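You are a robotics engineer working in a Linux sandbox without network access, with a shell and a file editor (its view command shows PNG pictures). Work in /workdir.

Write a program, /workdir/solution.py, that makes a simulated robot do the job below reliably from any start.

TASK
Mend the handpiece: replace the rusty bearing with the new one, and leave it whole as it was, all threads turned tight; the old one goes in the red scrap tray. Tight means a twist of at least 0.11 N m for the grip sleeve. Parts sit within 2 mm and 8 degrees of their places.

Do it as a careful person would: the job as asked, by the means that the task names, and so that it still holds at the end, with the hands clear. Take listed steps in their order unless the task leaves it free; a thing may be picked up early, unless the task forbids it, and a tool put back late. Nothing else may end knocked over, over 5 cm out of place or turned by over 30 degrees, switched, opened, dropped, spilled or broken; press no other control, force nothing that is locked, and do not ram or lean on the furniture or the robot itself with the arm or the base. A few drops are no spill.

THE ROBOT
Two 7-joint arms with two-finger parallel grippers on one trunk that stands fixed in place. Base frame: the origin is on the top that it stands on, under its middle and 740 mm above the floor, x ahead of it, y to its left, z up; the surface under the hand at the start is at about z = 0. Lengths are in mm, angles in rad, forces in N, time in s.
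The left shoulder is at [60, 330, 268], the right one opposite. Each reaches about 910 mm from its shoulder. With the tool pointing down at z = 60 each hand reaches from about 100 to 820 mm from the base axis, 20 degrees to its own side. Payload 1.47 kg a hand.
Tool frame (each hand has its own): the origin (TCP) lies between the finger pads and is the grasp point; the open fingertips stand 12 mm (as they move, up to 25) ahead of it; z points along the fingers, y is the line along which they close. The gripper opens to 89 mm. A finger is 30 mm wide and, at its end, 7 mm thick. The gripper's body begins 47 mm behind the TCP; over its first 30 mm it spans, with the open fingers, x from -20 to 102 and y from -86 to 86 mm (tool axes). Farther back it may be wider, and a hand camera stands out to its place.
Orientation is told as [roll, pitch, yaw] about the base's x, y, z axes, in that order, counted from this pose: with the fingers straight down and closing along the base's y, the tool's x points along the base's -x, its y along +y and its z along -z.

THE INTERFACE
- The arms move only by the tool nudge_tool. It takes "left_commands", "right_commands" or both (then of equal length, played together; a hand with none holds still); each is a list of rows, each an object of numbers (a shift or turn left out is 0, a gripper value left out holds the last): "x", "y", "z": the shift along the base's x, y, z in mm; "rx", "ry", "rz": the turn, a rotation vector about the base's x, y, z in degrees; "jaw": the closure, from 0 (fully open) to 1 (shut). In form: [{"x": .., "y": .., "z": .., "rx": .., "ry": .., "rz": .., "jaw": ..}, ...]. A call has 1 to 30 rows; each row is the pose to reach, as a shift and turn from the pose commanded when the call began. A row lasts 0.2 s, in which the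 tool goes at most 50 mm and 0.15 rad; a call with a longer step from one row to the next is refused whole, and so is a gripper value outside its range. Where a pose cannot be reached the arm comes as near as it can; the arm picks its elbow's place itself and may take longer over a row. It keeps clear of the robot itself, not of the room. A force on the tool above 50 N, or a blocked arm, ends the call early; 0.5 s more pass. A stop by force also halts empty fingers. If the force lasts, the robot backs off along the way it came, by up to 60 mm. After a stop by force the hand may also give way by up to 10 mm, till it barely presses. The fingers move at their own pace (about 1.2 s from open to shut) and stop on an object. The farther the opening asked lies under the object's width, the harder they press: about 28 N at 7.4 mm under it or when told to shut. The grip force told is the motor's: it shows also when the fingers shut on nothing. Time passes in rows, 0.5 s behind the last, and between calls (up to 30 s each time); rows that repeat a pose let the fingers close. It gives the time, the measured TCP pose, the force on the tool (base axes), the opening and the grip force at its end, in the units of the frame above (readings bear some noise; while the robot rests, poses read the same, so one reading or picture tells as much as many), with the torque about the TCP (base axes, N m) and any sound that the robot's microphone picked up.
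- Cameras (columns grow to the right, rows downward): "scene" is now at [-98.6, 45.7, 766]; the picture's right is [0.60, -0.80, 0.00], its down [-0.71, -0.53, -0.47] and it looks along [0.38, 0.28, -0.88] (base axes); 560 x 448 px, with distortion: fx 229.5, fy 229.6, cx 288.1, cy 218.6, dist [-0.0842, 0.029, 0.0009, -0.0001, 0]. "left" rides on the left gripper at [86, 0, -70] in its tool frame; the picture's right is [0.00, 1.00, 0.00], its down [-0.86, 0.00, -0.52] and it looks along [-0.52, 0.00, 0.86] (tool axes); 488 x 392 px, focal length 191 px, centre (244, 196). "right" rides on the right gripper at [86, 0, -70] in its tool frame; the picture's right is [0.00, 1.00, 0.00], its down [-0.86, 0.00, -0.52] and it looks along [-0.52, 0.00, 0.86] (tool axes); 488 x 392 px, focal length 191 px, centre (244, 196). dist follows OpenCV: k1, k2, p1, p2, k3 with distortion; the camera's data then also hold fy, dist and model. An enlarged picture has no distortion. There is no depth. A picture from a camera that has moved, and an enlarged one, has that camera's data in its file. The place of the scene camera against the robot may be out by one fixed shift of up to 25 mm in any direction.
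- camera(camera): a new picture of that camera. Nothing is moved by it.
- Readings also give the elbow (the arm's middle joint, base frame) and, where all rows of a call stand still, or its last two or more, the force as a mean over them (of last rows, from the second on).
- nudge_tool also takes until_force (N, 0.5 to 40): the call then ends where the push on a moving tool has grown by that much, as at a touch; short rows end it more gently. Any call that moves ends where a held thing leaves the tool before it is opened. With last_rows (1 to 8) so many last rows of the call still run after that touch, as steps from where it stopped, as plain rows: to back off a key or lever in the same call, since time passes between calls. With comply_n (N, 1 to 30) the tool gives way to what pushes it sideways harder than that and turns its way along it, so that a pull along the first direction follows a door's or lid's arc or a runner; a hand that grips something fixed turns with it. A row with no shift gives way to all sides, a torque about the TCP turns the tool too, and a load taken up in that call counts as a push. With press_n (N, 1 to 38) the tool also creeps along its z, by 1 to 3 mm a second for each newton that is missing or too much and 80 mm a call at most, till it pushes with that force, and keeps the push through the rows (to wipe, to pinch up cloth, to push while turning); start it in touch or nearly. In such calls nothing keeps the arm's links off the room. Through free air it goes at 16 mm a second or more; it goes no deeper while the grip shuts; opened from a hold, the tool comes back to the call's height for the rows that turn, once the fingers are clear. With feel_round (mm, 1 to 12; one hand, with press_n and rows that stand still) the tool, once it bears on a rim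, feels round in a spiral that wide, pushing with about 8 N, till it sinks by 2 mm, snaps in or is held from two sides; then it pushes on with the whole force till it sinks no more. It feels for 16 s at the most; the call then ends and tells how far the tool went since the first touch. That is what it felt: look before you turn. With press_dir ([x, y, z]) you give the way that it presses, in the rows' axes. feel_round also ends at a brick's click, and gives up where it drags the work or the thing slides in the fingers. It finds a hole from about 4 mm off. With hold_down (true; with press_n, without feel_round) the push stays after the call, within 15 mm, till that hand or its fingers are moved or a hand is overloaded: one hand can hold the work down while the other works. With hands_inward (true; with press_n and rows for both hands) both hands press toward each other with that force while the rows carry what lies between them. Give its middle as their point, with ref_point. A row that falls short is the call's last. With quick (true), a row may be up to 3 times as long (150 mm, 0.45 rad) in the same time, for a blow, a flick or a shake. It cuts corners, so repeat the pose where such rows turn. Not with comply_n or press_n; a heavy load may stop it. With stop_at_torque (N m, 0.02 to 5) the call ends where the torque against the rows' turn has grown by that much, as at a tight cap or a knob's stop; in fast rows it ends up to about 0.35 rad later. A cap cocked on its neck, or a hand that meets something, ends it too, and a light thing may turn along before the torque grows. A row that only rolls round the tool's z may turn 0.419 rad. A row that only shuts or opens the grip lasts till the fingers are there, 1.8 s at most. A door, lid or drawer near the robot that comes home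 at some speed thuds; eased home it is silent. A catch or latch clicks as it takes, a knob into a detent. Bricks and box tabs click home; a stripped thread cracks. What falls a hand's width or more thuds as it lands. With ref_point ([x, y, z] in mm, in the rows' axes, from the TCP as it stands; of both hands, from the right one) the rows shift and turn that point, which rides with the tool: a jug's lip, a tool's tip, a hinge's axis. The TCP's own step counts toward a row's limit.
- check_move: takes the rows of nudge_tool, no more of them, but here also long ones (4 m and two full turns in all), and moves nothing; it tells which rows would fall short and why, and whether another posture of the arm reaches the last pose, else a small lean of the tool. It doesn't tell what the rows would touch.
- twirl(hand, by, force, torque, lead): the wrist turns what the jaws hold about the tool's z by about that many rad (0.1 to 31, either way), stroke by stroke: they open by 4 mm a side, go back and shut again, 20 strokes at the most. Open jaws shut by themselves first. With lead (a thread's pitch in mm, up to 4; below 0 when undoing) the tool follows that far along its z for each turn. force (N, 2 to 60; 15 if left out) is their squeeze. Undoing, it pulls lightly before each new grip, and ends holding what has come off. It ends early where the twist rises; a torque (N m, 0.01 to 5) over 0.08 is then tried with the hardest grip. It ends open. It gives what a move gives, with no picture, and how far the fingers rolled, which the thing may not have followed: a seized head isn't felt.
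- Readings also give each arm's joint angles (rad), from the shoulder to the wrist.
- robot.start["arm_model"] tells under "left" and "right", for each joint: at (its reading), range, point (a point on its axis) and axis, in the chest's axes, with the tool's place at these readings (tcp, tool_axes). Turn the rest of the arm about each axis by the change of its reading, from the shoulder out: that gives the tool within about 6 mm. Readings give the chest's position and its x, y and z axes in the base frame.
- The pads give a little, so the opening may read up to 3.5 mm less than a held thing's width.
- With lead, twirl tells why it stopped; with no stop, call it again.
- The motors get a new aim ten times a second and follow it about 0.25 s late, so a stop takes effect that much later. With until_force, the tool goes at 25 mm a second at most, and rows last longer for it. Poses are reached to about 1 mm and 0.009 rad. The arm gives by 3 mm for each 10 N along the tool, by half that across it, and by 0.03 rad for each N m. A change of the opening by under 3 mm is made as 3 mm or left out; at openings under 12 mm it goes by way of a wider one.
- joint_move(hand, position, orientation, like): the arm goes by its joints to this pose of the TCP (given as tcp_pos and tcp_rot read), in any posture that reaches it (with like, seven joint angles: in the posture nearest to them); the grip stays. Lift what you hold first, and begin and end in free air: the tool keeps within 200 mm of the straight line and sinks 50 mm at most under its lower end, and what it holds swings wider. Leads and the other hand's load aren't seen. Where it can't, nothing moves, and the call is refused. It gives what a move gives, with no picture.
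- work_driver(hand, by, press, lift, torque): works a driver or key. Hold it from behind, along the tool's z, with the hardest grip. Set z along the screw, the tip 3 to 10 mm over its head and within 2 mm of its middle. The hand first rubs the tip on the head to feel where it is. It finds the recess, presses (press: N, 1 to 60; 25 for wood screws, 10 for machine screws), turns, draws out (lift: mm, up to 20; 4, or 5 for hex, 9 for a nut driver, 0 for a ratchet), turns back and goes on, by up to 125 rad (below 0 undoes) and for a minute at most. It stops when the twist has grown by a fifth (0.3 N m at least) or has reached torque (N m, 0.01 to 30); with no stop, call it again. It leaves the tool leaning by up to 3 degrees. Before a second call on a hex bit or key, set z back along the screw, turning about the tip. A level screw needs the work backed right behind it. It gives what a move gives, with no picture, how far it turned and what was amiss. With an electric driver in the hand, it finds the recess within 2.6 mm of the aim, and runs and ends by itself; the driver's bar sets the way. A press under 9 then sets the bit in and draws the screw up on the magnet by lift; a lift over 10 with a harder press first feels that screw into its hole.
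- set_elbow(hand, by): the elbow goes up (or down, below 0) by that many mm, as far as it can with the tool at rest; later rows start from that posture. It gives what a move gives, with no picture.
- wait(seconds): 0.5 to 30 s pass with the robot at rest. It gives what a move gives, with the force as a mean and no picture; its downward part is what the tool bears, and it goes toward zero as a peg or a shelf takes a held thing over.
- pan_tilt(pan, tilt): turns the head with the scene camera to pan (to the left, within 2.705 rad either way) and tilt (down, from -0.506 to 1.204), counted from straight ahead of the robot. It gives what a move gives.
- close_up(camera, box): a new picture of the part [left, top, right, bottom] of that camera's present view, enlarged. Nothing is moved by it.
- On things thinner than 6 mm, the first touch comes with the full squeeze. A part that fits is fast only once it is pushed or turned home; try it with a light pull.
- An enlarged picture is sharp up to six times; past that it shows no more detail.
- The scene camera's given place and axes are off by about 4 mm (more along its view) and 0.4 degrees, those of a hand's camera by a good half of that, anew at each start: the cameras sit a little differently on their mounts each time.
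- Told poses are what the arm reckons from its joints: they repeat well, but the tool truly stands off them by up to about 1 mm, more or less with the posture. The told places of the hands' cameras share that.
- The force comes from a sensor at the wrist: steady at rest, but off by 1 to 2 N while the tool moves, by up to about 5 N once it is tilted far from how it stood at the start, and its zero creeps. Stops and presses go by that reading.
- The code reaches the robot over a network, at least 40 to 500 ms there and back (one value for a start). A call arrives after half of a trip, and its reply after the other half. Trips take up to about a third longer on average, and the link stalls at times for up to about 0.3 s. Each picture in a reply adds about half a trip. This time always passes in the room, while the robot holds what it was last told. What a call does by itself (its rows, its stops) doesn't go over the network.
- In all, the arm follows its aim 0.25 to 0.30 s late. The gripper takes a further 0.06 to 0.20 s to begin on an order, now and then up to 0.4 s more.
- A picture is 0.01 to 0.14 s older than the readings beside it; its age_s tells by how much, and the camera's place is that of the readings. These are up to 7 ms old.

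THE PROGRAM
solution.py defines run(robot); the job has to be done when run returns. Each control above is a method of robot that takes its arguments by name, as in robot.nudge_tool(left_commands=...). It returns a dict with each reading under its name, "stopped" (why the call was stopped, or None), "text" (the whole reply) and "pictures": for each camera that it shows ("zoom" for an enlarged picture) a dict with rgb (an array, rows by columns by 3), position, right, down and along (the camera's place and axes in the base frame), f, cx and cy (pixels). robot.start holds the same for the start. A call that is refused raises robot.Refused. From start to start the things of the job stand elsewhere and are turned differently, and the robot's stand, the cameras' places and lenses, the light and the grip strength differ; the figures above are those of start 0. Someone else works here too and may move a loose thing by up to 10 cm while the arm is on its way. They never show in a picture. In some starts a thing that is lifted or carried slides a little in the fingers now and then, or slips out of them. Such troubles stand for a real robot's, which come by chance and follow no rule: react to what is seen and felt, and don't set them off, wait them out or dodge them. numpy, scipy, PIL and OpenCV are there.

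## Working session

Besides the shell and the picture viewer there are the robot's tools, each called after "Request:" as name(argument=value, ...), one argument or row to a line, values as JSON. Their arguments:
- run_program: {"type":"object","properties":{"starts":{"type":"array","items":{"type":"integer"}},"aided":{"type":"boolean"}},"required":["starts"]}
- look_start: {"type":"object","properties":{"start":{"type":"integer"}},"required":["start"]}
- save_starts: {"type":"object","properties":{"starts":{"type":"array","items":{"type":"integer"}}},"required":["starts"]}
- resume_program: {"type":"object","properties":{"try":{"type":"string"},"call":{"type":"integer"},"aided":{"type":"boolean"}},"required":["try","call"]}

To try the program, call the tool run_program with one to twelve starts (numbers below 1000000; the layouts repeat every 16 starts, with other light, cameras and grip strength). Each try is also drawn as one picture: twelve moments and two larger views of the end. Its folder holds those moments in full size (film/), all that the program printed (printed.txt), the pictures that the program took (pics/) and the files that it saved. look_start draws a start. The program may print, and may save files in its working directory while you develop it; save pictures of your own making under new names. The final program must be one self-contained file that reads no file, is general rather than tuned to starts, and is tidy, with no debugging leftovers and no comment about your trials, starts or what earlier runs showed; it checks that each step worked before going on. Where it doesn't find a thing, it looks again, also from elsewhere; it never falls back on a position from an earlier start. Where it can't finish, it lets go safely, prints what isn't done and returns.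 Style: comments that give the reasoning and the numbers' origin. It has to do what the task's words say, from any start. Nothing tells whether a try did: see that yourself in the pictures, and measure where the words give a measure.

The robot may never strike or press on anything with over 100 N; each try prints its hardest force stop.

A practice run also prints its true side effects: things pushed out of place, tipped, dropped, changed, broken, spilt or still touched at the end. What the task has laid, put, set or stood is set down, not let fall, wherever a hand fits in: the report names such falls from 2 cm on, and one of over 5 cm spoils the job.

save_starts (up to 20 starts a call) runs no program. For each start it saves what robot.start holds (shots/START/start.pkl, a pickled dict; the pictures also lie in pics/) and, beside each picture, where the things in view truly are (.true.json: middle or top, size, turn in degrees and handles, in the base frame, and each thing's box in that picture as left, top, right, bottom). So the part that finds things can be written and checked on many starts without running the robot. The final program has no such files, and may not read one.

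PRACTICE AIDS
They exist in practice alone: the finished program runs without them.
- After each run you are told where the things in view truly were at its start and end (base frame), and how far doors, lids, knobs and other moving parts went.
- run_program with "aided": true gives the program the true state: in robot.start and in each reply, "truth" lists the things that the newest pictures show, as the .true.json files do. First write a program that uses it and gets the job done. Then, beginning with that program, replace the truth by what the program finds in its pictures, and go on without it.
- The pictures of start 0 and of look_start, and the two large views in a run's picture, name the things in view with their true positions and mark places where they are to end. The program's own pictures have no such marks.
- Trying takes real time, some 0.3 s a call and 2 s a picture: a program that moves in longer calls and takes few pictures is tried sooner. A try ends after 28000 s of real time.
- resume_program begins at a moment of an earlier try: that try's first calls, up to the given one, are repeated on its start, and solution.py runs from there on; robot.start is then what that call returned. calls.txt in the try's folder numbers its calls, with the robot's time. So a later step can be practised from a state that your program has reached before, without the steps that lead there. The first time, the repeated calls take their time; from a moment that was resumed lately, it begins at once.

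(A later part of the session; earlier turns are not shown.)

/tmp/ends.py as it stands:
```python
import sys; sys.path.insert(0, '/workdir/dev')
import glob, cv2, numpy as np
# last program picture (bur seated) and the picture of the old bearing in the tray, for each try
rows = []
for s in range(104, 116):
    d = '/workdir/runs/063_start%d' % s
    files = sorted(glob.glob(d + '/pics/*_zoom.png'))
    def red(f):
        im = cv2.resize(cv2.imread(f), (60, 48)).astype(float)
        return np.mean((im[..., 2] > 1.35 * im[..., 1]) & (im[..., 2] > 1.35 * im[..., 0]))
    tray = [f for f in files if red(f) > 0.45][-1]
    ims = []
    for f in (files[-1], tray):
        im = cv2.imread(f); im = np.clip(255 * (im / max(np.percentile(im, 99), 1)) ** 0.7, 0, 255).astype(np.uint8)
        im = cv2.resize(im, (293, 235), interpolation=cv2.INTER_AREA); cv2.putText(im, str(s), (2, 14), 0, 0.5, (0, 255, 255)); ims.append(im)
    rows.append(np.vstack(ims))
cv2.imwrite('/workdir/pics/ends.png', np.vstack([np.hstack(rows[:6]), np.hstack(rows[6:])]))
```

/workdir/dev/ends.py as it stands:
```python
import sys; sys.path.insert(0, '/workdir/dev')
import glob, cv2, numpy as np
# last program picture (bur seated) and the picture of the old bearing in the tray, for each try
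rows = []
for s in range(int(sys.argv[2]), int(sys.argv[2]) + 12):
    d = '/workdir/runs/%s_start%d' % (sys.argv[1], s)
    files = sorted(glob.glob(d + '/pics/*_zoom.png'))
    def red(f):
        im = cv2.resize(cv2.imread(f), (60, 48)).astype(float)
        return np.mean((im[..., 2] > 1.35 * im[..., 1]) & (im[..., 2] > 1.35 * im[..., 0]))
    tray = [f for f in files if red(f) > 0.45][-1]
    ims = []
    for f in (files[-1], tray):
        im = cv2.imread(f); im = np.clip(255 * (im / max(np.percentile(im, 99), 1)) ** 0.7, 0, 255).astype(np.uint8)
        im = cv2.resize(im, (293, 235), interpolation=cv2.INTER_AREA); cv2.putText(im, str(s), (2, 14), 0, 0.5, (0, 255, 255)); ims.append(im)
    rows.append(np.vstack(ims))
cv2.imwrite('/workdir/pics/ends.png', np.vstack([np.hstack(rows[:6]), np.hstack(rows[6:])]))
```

View /workdir/pics/ends.png

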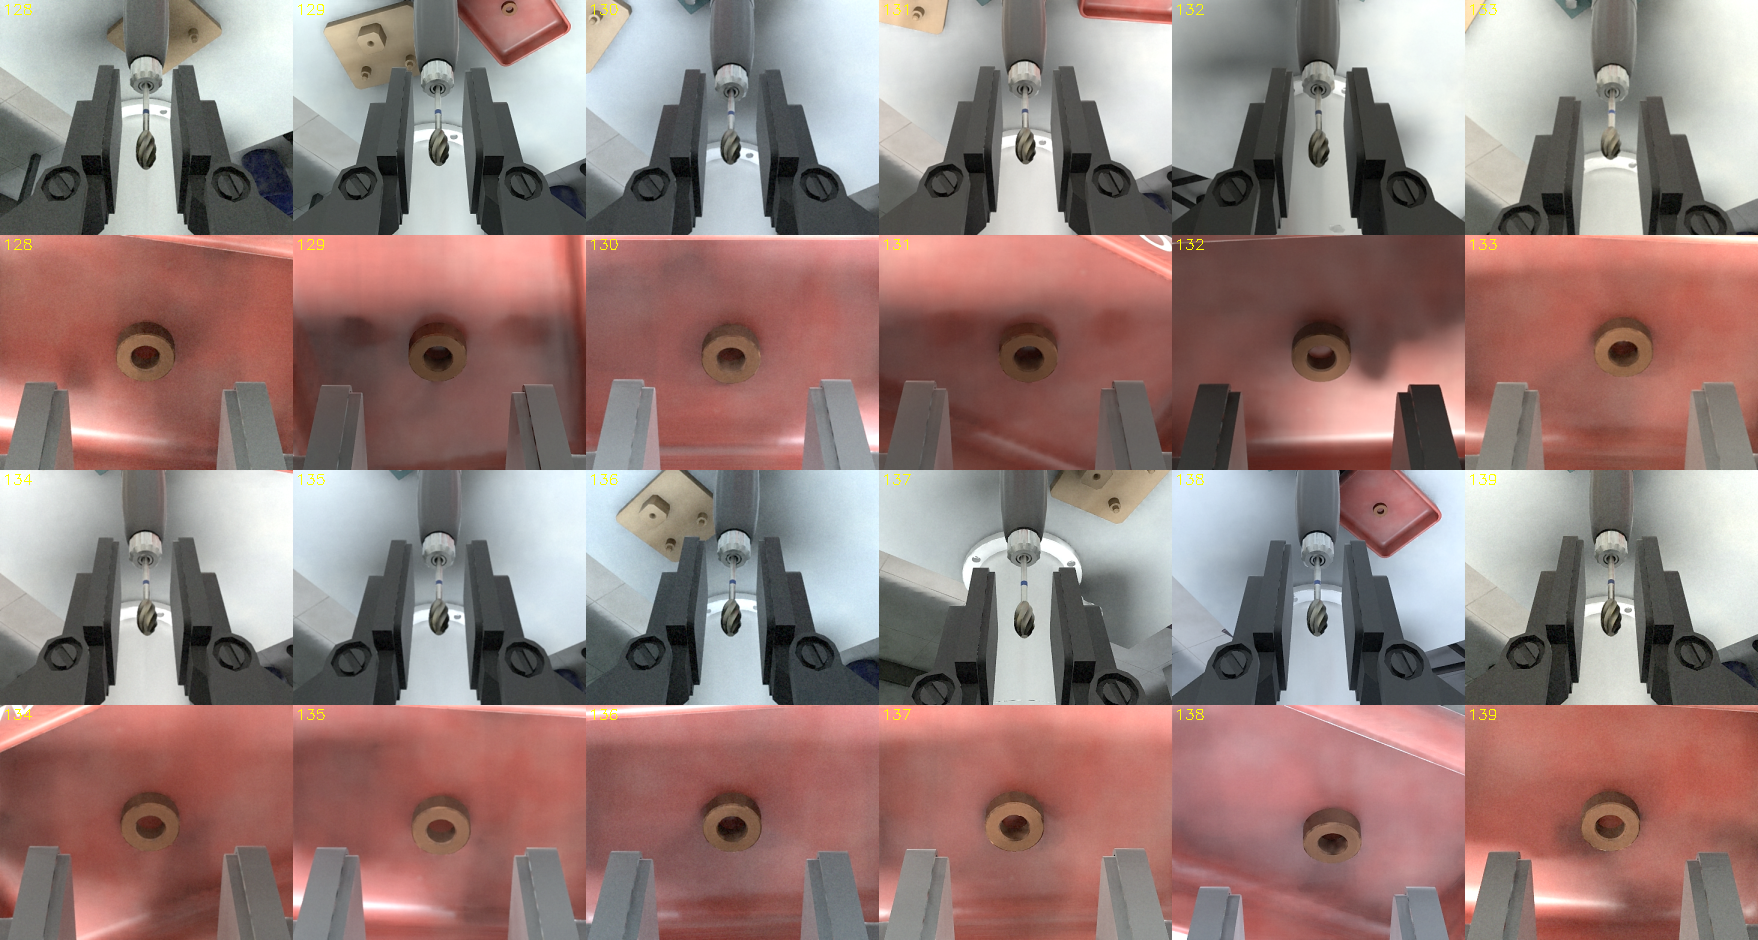

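View /workdir/runs/076_start135/film.png

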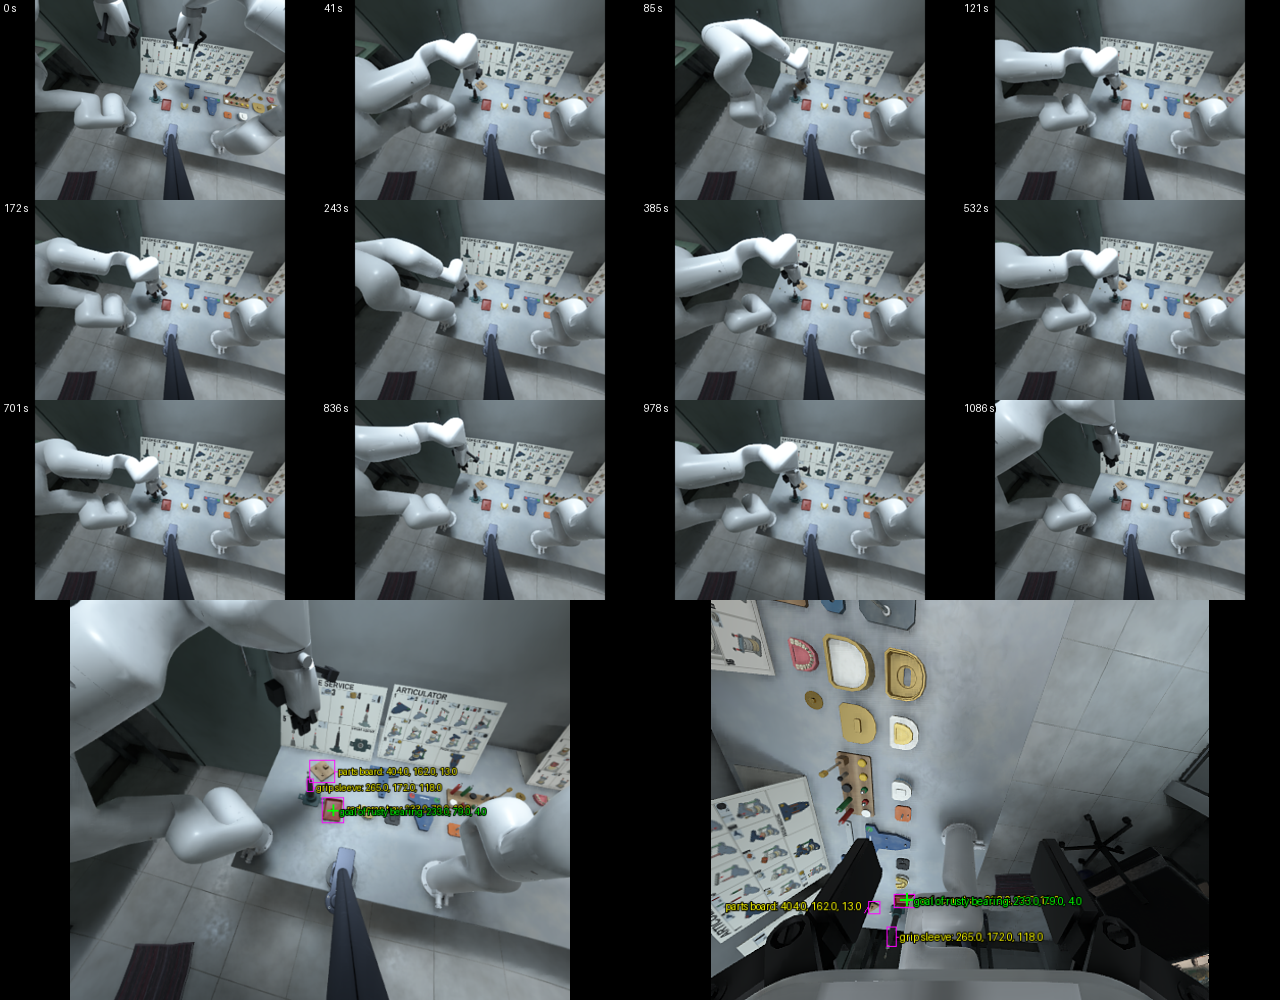

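```bash
cd /workdir && head -5 runs/076_start135/calls.txt | cut -c1-300; grep -n -i "left the\|thud\|stopped\|refus" runs/076_start1[23]*/calls.txt | cut -c1-200 | head -20; cat dev/pics.py; ./py dev/pics.py 076_start135 0 200 0.3; ls runs/076_start135/pics | grep -c zoom.png
```

```text
1 3.6 s joint_move
2 4.9 s joint_move
3 6.0 s nudge_tool
4 6.1 s close_up
5 6.5 s close_up
"""pics.py RUN from to [scale]: the program's own pictures of an unlogged run, by count of close_ups/call numbers"""
import sys, glob, cv2, numpy as np, json
from lib import sheet
run, a, b = sys.argv[1], int(sys.argv[2]), int(sys.argv[3]); sc = float(sys.argv[4]) if len(sys.argv) > 4 else 0.75
d = '/workdir/runs/' + run
calls = [int(l.split()[0]) for l in open(d + '/calls.txt') if 'close_up' in l]
files = sorted(glob.glob(d + '/pics/*_zoom.png'))
ims = []
for c, f in zip(calls, files):
    if a <= c <= b:
        im = cv2.imread(f); im = np.clip(255 * (im / max(np.percentile(im, 99), 1)) ** 0.7, 0, 255).astype(np.uint8)
        im = cv2.resize(im, None, fx=sc, fy=sc, interpolation=cv2.INTER_AREA); cv2.putText(im, 'c%d' % c, (2, 14), 0, 0.5, (0, 255, 255)); ims.append(im)
print(len(calls), len(files)); sheet(ims)
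89 89
89
```

```bash
cd /workdir && ./py dev/pics.py 076_start135 0 600 0.36
```

```text
89 89
```

View /workdir/pics/m.png

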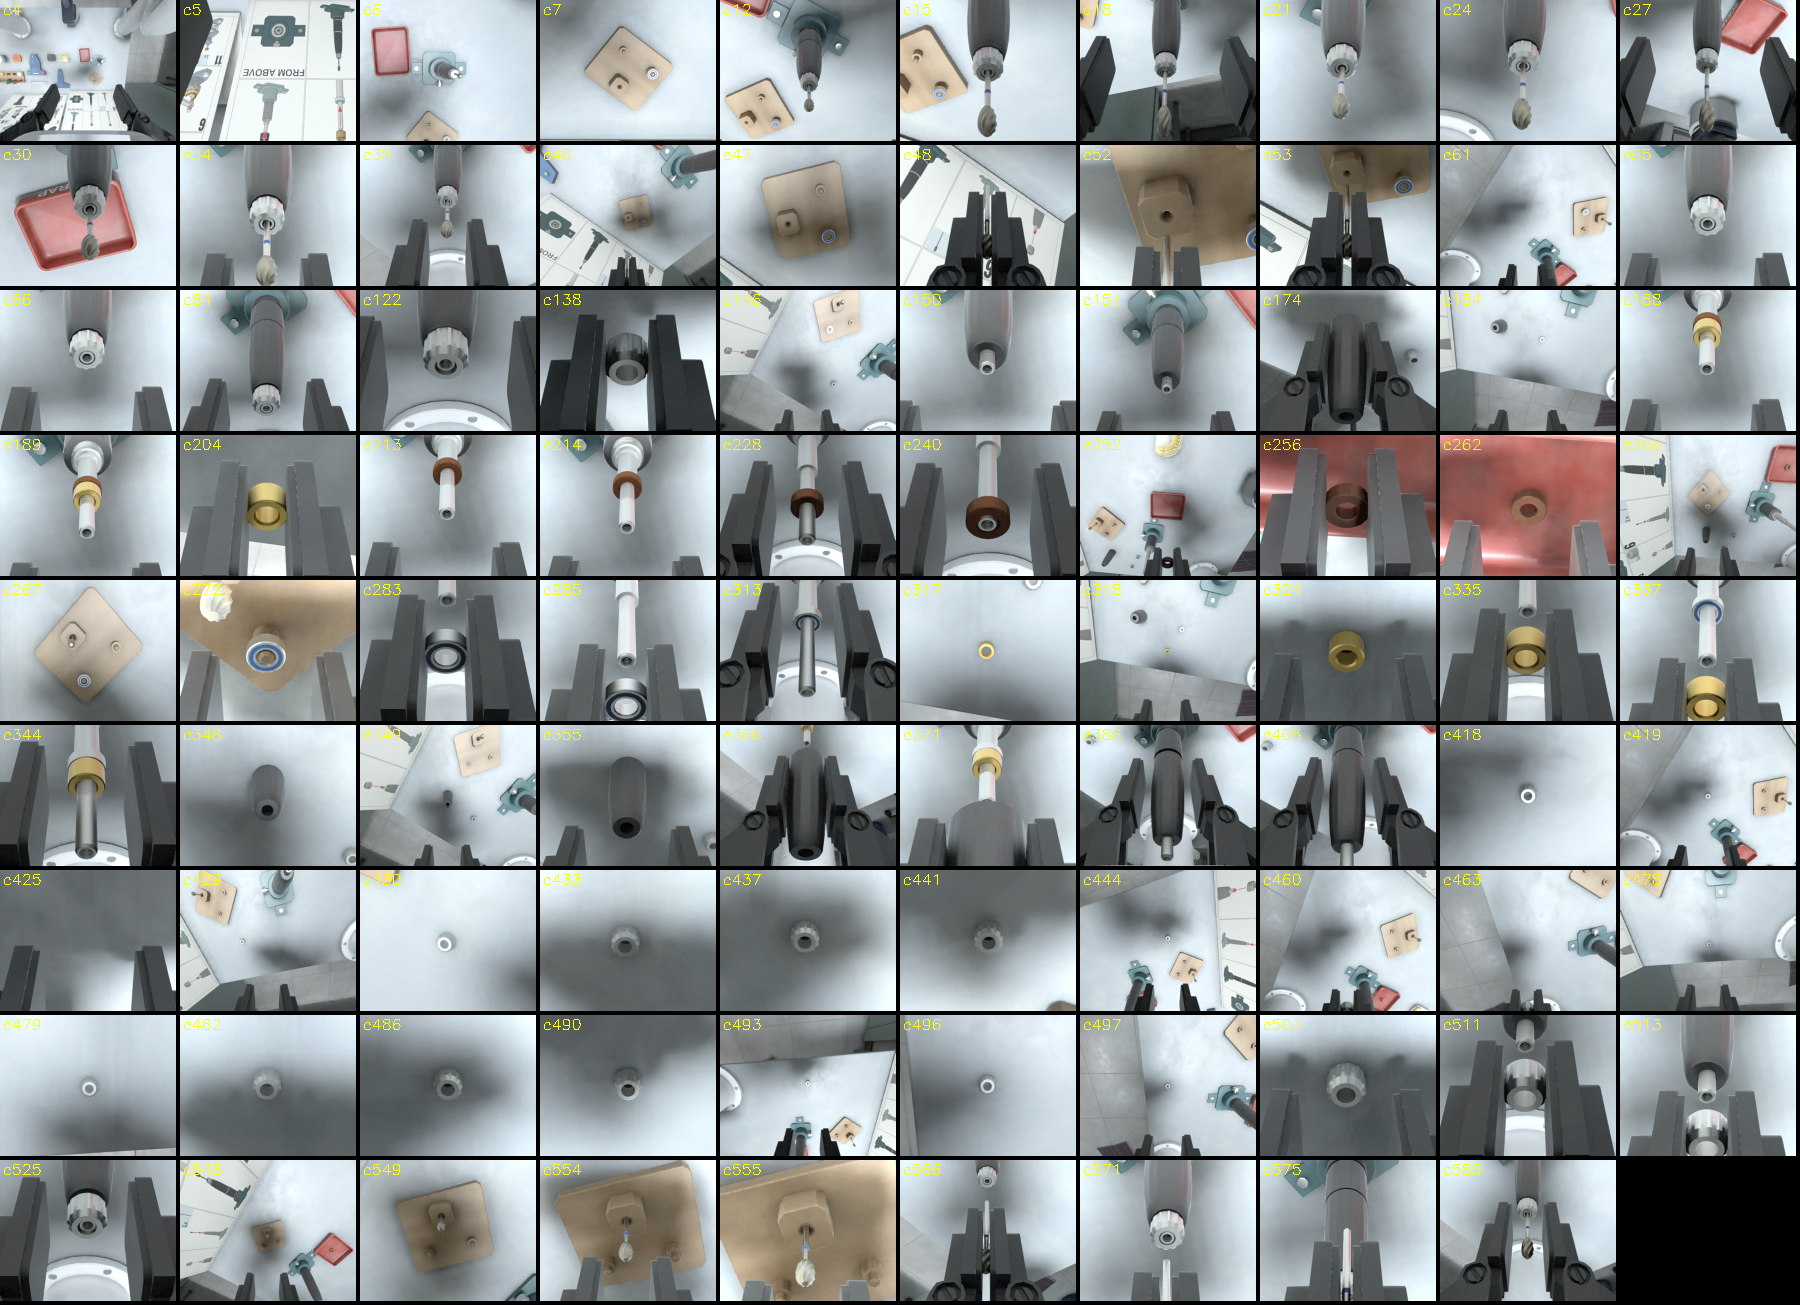

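Request:
run_program(
  starts=[140,141,142,143,144,145,146,147,148,149,150,151],
)

```text
start 140: the program ran to its end; ended at 1075 s after 535 calls; force stops 0; side effects: none; picture: runs/077_start140/film.png
truly, at the start (base frame, mm): trimming bur middle [265.0, 172.0, 169.0], turned -90.0 degrees; grip sleeve middle [265.0, 172.0, 118.0], turned -90.0 degrees; dust cap middle [265.0, 172.0, 156.0], turned -90.0 degrees; scrap top [265.0, 59.0, 4.0], turned -90.0 degrees; parts board middle [374.0, 221.0, 13.0], turned -85.0 degrees
truly, at the end (base frame, mm): trimming bur middle [265.0, 172.0, 169.0], turned -106.0 degrees; grip sleeve middle [265.0, 172.0, 118.0], turned 2.0 degrees; dust cap middle [265.0, 172.0, 156.0], turned -164.0 degrees; scrap top [265.0, 59.0, 4.0], turned -90.0 degrees; red scrap tray middle [265.0, 59.0, 10.0], turned -90.0 degrees; parts board middle [373.0, 221.0, 13.0], turned -85.0 degrees; handpiece leaflet middle [584.0, 172.0, 133.0], turned -90.0 degrees
Done: the new bearing is in, the handpiece is whole and tight, the old bearing is in the tray.

start 141: the program ran to its end; ended at 1034 s after 518 calls; force stops 0; side effects: none; picture: runs/077_start141/film.png
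truly, at the start (base frame, mm): new bearing middle [300.0, 362.0, 21.0], turned -105.0 degrees; trimming bur middle [265.0, 222.0, 169.0], turned -90.0 degrees; grip sleeve middle [265.0, 222.0, 118.0], turned -90.0 degrees; dust cap middle [265.0, 222.0, 156.0], turned -90.0 degrees; scrap top [351.0, 201.0, 4.0], turned -133.0 degrees; upper articulator frame middle [403.0, -50.0, 10.0], turned -90.0 degrees; yellow lower cast middle [249.0, -7.0, 17.0], turned -90.0 degrees; handpiece leaflet middle [584.0, 222.0, 133.0], turned -90.0 degrees
truly, at the end (base frame, mm): trimming bur middle [265.0, 222.0, 169.0], turned -95.0 degrees; grip sleeve middle [265.0, 222.0, 118.0], turned -146.0 degrees; dust cap middle [265.0, 222.0, 156.0], turned -99.0 degrees; scrap top [351.0, 201.0, 4.0], turned -133.0 degrees; red scrap tray middle [351.0, 201.0, 10.0], turned -133.0 degrees; parts board middle [310.0, 337.0, 13.0], turned -104.0 degrees; handpiece leaflet middle [584.0, 222.0, 133.0], turned -90.0 degrees
Done: the new bearing is in, the handpiece is whole and tight, the old bearing is in the tray.

start 142: the program ran to its end; ended at 971 s after 449 calls; force stops 0; side effects: none; picture: runs/077_start142/film.png
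truly, at the start (base frame, mm): new bearing middle [234.0, 321.0, 21.0], turned -109.0 degrees; trimming bur middle [265.0, 172.0, 169.0], turned -90.0 degrees; grip sleeve middle [265.0, 172.0, 118.0], turned -90.0 degrees; dust cap middle [265.0, 172.0, 156.0], turned -90.0 degrees; scrap top [199.0, 114.0, 4.0], turned -81.0 degrees; handpiece leaflet middle [584.0, 172.0, 133.0], turned -90.0 degrees; upper articulator frame middle [403.0, -100.0, 10.0], turned -90.0 degrees; yellow lower cast middle [249.0, -57.0, 17.0], turned -90.0 degrees; red scrap tray middle [199.0, 114.0, 10.0], turned -81.0 degrees; black mounting plate middle [250.0, -152.0, 7.0], turned -90.0 degrees; parts board middle [241.0, 295.0, 13.0], turned -109.0 degrees
truly, at the end (base frame, mm): trimming bur middle [265.0, 172.0, 169.0], turned -104.0 degrees; grip sleeve middle [265.0, 172.0, 118.0], turned -74.0 degrees; dust cap middle [265.0, 172.0, 156.0], turned -75.0 degrees; scrap top [199.0, 114.0, 4.0], turned -81.0 degrees; red scrap tray middle [199.0, 114.0, 10.0], turned -81.0 degrees; parts board middle [241.0, 295.0, 13.0], turned -109.0 degrees; handpiece leaflet middle [584.0, 172.0, 133.0], turned -90.0 degrees
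Done: the new bearing is in, the handpiece is whole and tight, the old bearing is in the tray.

start 143: the program ran to its end; ended at 896 s after 467 calls; force stops 0; side effects: none; picture: runs/077_start143/film.png
truly, at the start (base frame, mm): new bearing middle [191.0, 319.0, 21.0], turned -93.0 degrees; grip sleeve middle [265.0, 172.0, 118.0], turned -90.0 degrees; dust cap middle [265.0, 172.0, 156.0], turned -90.0 degrees; scrap top [351.0, 194.0, 4.0], turned -9.0 degrees
truly, at the end (base frame, mm): trimming bur middle [265.0, 172.0, 169.0], turned -121.0 degrees; grip sleeve middle [265.0, 172.0, 118.0], turned -75.0 degrees; dust cap middle [265.0, 172.0, 156.0], turned -88.0 degrees; scrap top [351.0, 194.0, 4.0], turned -9.0 degrees; red scrap tray middle [351.0, 194.0, 10.0], turned -9.0 degrees; parts board middle [206.0, 296.0, 13.0], turned -93.0 degrees; handpiece leaflet middle [584.0, 172.0, 133.0], turned -90.0 degrees; yellow lower cast middle [249.0, -57.0, 17.0], turned -90.0 degrees
Done: the new bearing is in, the handpiece is whole and tight, the old bearing is in the tray.

start 144: the program ran to its end; ended at 895 s after 456 calls; force stops 0; side effects: none; picture: runs/077_start144/film.png
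truly, at the start (base frame, mm): new bearing middle [158.0, 237.0, 21.0], turned -82.0 degrees; trimming bur middle [265.0, 172.0, 169.0], turned -90.0 degrees; grip sleeve middle [265.0, 172.0, 118.0], turned -90.0 degrees; dust cap middle [265.0, 172.0, 156.0], turned -90.0 degrees; scrap top [225.0, 88.0, 4.0], turned -18.0 degrees
truly, at the end (base frame, mm): new bearing middle [265.0, 172.0, 127.0], turned -40.0 degrees; trimming bur middle [265.0, 172.0, 169.0], turned -103.0 degrees; grip sleeve middle [265.0, 172.0, 118.0], turned -6.0 degrees; dust cap middle [265.0, 172.0, 156.0], turned -89.0 degrees; scrap top [225.0, 88.0, 4.0], turned -18.0 degrees; red scrap tray middle [225.0, 88.0, 10.0], turned -18.0 degrees; parts board middle [177.0, 218.0, 13.0], turned -81.0 degrees; handpiece leaflet middle [584.0, 172.0, 133.0], turned -90.0 degrees; yellow lower cast middle [249.0, -57.0, 17.0], turned -90.0 degrees
Done: the new bearing is in, the handpiece is whole and tight, the old bearing is in the tray.

start 145: the program ran to its end; ended at 1052 s after 476 calls; force stops 0; side effects: none; picture: runs/077_start145/film.png
truly, at the start (base frame, mm): new bearing middle [214.0, 293.0, 21.0], turned -110.0 degrees; trimming bur middle [265.0, 172.0, 169.0], turned -90.0 degrees; grip sleeve middle [265.0, 172.0, 118.0], turned -90.0 degrees; dust cap middle [265.0, 172.0, 156.0], turned -90.0 degrees; scrap top [187.0, 152.0, 4.0], turned -180.0 degrees; yellow lower cast middle [249.0, -57.0, 17.0], turned -90.0 degrees; handpiece leaflet middle [586.0, 171.0, 133.0], turned -90.0 degrees
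truly, at the end (base frame, mm): new bearing middle [265.0, 172.0, 127.0], turned -148.0 degrees; trimming bur middle [265.0, 172.0, 169.0], turned -105.0 degrees; grip sleeve middle [265.0, 172.0, 118.0], turned -79.0 degrees; dust cap middle [265.0, 172.0, 156.0], turned -88.0 degrees; rusty bearing middle [188.0, 158.0, 7.0], turned 170.0 degrees; scrap top [187.0, 152.0, 4.0], turned -180.0 degrees; red scrap tray middle [187.0, 152.0, 10.0], turned -180.0 degrees; parts board middle [221.0, 266.0, 13.0], turned -110.0 degrees; handpiece leaflet middle [586.0, 171.0, 133.0], turned -90.0 degrees; yellow lower cast middle [249.0, -57.0, 17.0], turned -90.0 degrees
Done: the new bearing is in, the handpiece is whole and tight, the old bearing is in the tray.

start 146: the program ran to its end; ended at 1064 s after 462 calls; force stops 0; side effects: none; picture: runs/077_start146/film.png
truly, at the start (base frame, mm): new bearing middle [291.0, 329.0, 21.0], turned -75.0 degrees; trimming bur middle [265.0, 172.0, 169.0], turned -90.0 degrees; grip sleeve middle [265.0, 172.0, 118.0], turned -90.0 degrees; dust cap middle [265.0, 172.0, 156.0], turned -90.0 degrees; scrap top [350.0, 180.0, 4.0], turned -91.0 degrees; yellow lower cast middle [249.0, -57.0, 17.0], turned -90.0 degrees; red scrap tray middle [350.0, 180.0, 10.0], turned -91.0 degrees; handpiece leaflet middle [584.0, 172.0, 133.0], turned -90.0 degrees
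truly, at the end (base frame, mm): trimming bur middle [265.0, 172.0, 169.0], turned -110.0 degrees; grip sleeve middle [265.0, 172.0, 118.0], turned -78.0 degrees; dust cap middle [265.0, 172.0, 156.0], turned -88.0 degrees; scrap top [350.0, 180.0, 4.0], turned -91.0 degrees; red scrap tray middle [350.0, 180.0, 10.0], turned -91.0 degrees; parts board middle [313.0, 312.0, 13.0], turned -75.0 degrees; handpiece leaflet middle [584.0, 172.0, 133.0], turned -90.0 degrees
Done: the new bearing is in, the handpiece is whole and tight, the old bearing is in the tray.

start 147: the program ran to its end; ended at 955 s after 473 calls; force stops 0; side effects: none; picture: runs/077_start147/film.png
truly, at the start (base frame, mm): trimming bur middle [265.0, 172.0, 169.0], turned -90.0 degrees; grip sleeve middle [265.0, 172.0, 118.0], turned -90.0 degrees; dust cap middle [265.0, 172.0, 156.0], turned -90.0 degrees; scrap top [196.0, 107.0, 4.0], turned 47.0 degrees; yellow lower cast middle [249.0, -57.0, 17.0], turned -90.0 degrees
truly, at the end (base frame, mm): trimming bur middle [265.0, 172.0, 169.0], turned -107.0 degrees; grip sleeve middle [265.0, 172.0, 118.0], turned -104.0 degrees; dust cap middle [265.0, 172.0, 156.0], turned -87.0 degrees; scrap top [196.0, 107.0, 4.0], turned 47.0 degrees; red scrap tray middle [196.0, 107.0, 10.0], turned 47.0 degrees; parts board middle [310.0, 260.0, 13.0], turned -53.0 degrees; handpiece leaflet middle [584.0, 172.0, 133.0], turned -90.0 degrees
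Done: the new bearing is in, the handpiece is whole and tight, the old bearing is in the tray.

start 148: the program ran to its end; ended at 992 s after 470 calls; force stops 0; side effects: none; picture: runs/077_start148/film.png
truly, at the start (base frame, mm): new bearing middle [302.0, 488.0, 21.0], turned -104.0 degrees; trimming bur middle [215.0, 422.0, 169.0], turned -90.0 degrees; grip sleeve middle [215.0, 422.0, 118.0], turned -90.0 degrees; dust cap middle [215.0, 422.0, 156.0], turned -90.0 degrees; scrap top [106.0, 592.0, 4.0], turned 3.0 degrees; red scrap tray middle [106.0, 592.0, 10.0], turned 3.0 degrees; red post middle [364.0, -136.0, 50.0], turned -90.0 degrees; lower articulator frame middle [250.0, -20.0, 14.0], turned -90.0 degrees; articulator leaflet middle [579.0, -20.0, 133.0], turned -90.0 degrees; cross bar middle [385.0, -20.0, 4.0], turned -90.0 degrees
truly, at the end (base frame, mm): trimming bur middle [215.0, 422.0, 169.0], turned -79.0 degrees; grip sleeve middle [215.0, 422.0, 118.0], turned -84.0 degrees; dust cap middle [215.0, 422.0, 156.0], turned -65.0 degrees; scrap top [106.0, 592.0, 4.0], turned 3.0 degrees; parts board middle [311.0, 463.0, 13.0], turned -104.0 degrees; red scrap tray middle [106.0, 592.0, 10.0], turned 3.0 degrees; handpiece leaflet middle [534.0, 422.0, 133.0], turned -90.0 degrees; flask clamp middle [245.0, -685.0, 103.0], turned -90.0 degrees
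Done: the new bearing is in, the handpiece is whole and tight, the old bearing is in the tray.

start 149: the program ran to its end; ended at 1094 s after 557 calls; force stops 0; side effects: none; picture: runs/077_start149/film.png
truly, at the start (base frame, mm): new bearing middle [320.0, 312.0, 21.0], turned -75.0 degrees; trimming bur middle [265.0, 172.0, 169.0], turned -90.0 degrees; grip sleeve middle [265.0, 172.0, 118.0], turned -90.0 degrees; dust cap middle [265.0, 172.0, 156.0], turned -90.0 degrees; scrap top [339.0, 105.0, 4.0], turned -142.0 degrees; parts board middle [341.0, 295.0, 13.0], turned -75.0 degrees; red scrap tray middle [339.0, 105.0, 10.0], turned -142.0 degrees; yellow lower cast middle [249.0, -57.0, 17.0], turned -90.0 degrees
truly, at the end (base frame, mm): new bearing middle [265.0, 172.0, 127.0], turned -69.0 degrees; trimming bur middle [265.0, 172.0, 169.0], turned -101.0 degrees; grip sleeve middle [265.0, 172.0, 118.0], turned -79.0 degrees; dust cap middle [265.0, 172.0, 156.0], turned -86.0 degrees; scrap top [339.0, 105.0, 4.0], turned -142.0 degrees; red scrap tray middle [339.0, 105.0, 10.0], turned -142.0 degrees; parts board middle [341.0, 295.0, 13.0], turned -75.0 degrees
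Done: the new bearing is in, the handpiece is whole and tight, the old bearing is in the tray.

start 150: the program ran to its end; ended at 914 s after 479 calls; force stops 0; side effects: none; picture: runs/077_start150/film.png
truly, at the start (base frame, mm): grip sleeve middle [265.0, 172.0, 118.0], turned -90.0 degrees; dust cap middle [265.0, 172.0, 156.0], turned -90.0 degrees; scrap top [214.0, 93.0, 4.0], turned 42.0 degrees; yellow lower cast middle [249.0, -57.0, 17.0], turned -90.0 degrees
truly, at the end (base frame, mm): trimming bur middle [265.0, 172.0, 169.0], turned -104.0 degrees; grip sleeve middle [265.0, 172.0, 118.0], turned -79.0 degrees; dust cap middle [265.0, 172.0, 156.0], turned -98.0 degrees; scrap top [214.0, 93.0, 4.0], turned 42.0 degrees; parts board middle [333.0, 231.0, 13.0], turned -68.0 degrees; red scrap tray middle [214.0, 93.0, 10.0], turned 42.0 degrees
Done: the new bearing is in, the handpiece is whole and tight, the old bearing is in the tray.

start 151: the program ran to its end; ended at 1382 s after 623 calls; force stops 0; side effects: none; picture: runs/077_start151/film.png
truly, at the start (base frame, mm): trimming bur middle [265.0, 172.0, 169.0], turned -90.0 degrees; grip sleeve middle [265.0, 172.0, 118.0], turned -90.0 degrees; dust cap middle [265.0, 172.0, 156.0], turned -90.0 degrees; scrap top [233.0, 79.0, 4.0], turned -176.0 degrees; red scrap tray middle [233.0, 79.0, 10.0], turned -176.0 degrees
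truly, at the end (base frame, mm): trimming bur middle [265.0, 172.0, 169.0], turned -86.0 degrees; grip sleeve middle [265.0, 172.0, 118.0], turned -82.0 degrees; dust cap middle [265.0, 172.0, 156.0], turned 104.0 degrees; scrap top [233.0, 79.0, 4.0], turned -176.0 degrees; red scrap tray middle [233.0, 79.0, 10.0], turned -176.0 degrees; parts board middle [404.0, 163.0, 13.0], turned -128.0 degrees
Done: the new bearing is in, the handpiece is whole and tight, the old bearing is in the tray.
```

```bash
cd /workdir; for s in $(seq 140 151); do echo $s $(grep -c close_up runs/077_start$s/calls.txt) $(wc -l < runs/077_start$s/calls.txt); done; ./py dev/ends.py 077 140; ./py dev/pics.py 077_start151 0 700 0.34
```

```text
140 92 535
141 95 518
142 71 449
143 71 467
144 71 456
145 71 476
146 70 462
147 70 473
148 71 470
149 86 557
150 72 479
151 103 623
103 103
```

View /workdir/pics/ends.png

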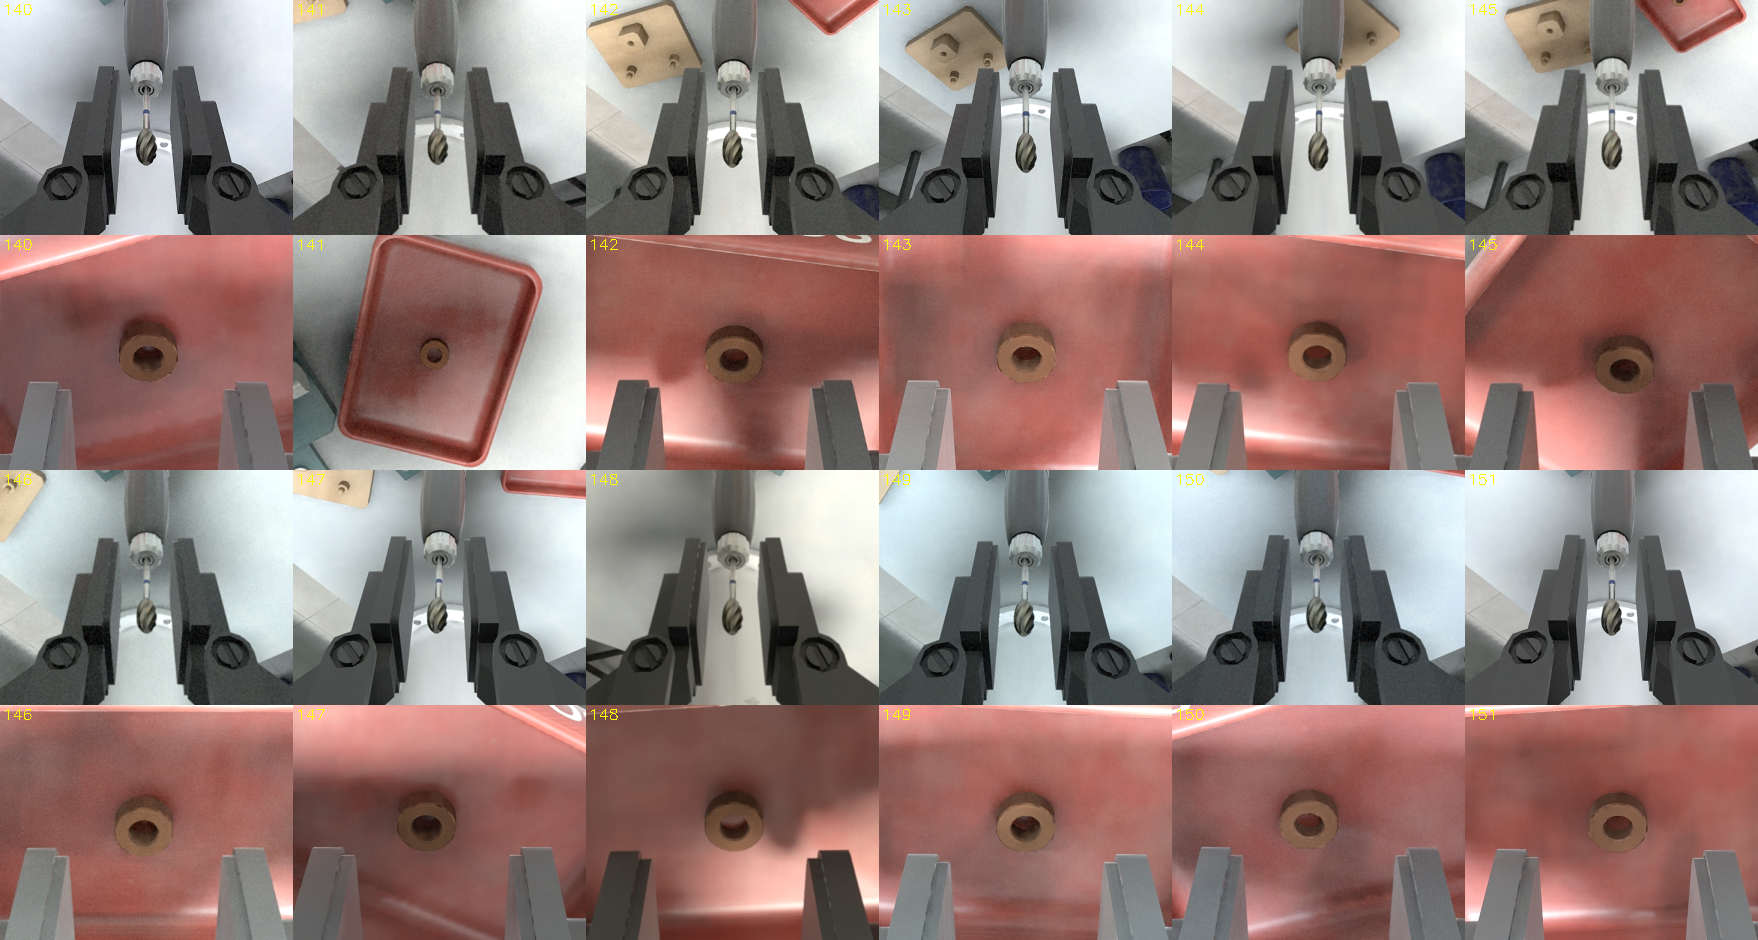

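View /workdir/pics/m.png

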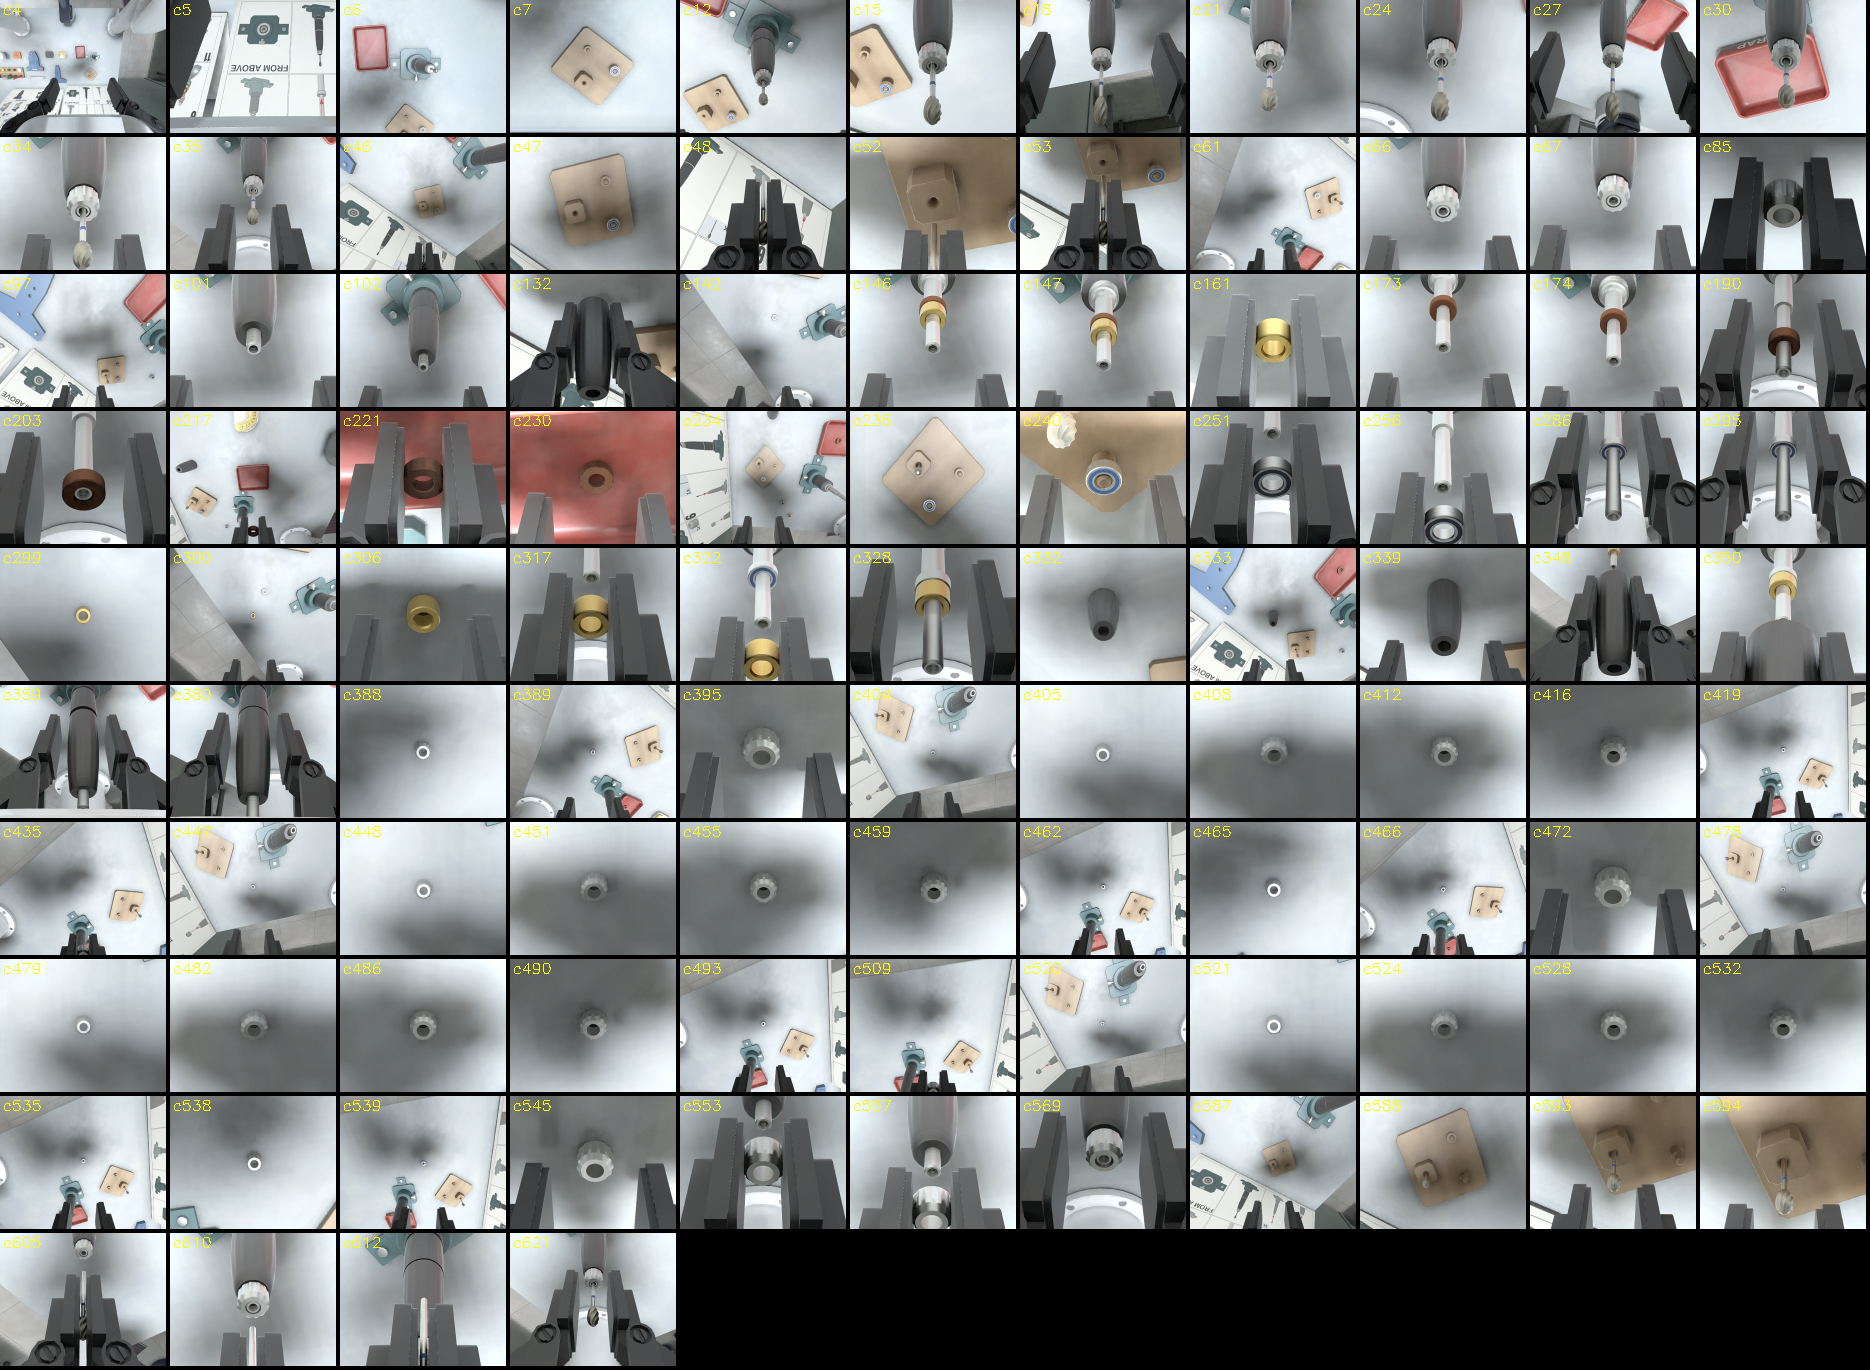

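```bash
cd /workdir && sed -n 386,406p runs/077_start151/calls.txt; sed -n 464,480p runs/077_start151/calls.txt;  ./py dev/pics.py 077_start140 0 700 0.34; cp pics/m.png pics/m140.png; ./py dev/pics.py 077_start141 0 700 0.34; cp pics/m.png pics/m141.png; ./py dev/pics.py 077_start149 0 700 0.34; cp pics/m.png pics/m149.png
```

```text
386 912.6 s nudge_tool
387 913.9 s nudge_tool
388 914.3 s close_up
389 915.0 s close_up
390 916.6 s nudge_tool
391 917.9 s nudge_tool
392 919.0 s nudge_tool
393 920.8 s nudge_tool
394 924.5 s nudge_tool
395 924.9 s close_up
396 926.5 s nudge_tool
397 927.8 s nudge_tool
398 929.1 s nudge_tool
399 930.5 s nudge_tool
400 933.2 s nudge_tool
401 935.7 s nudge_tool
402 940.7 s nudge_tool
403 942.0 s nudge_tool
404 942.5 s close_up
405 943.4 s close_up
406 947.0 s nudge_tool
464 1069.2 s nudge_tool
465 1069.7 s close_up
466 1070.3 s close_up
467 1071.9 s nudge_tool
468 1073.0 s nudge_tool
469 1074.2 s nudge_tool
470 1076.2 s nudge_tool
471 1079.7 s nudge_tool
472 1080.0 s close_up
473 1081.7 s nudge_tool
474 1084.3 s nudge_tool
475 1086.8 s nudge_tool
476 1092.3 s nudge_tool
477 1093.7 s nudge_tool
478 1094.0 s close_up
479 1094.9 s close_up
480 1098.2 s nudge_tool
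92 92
95 95
86 86
```

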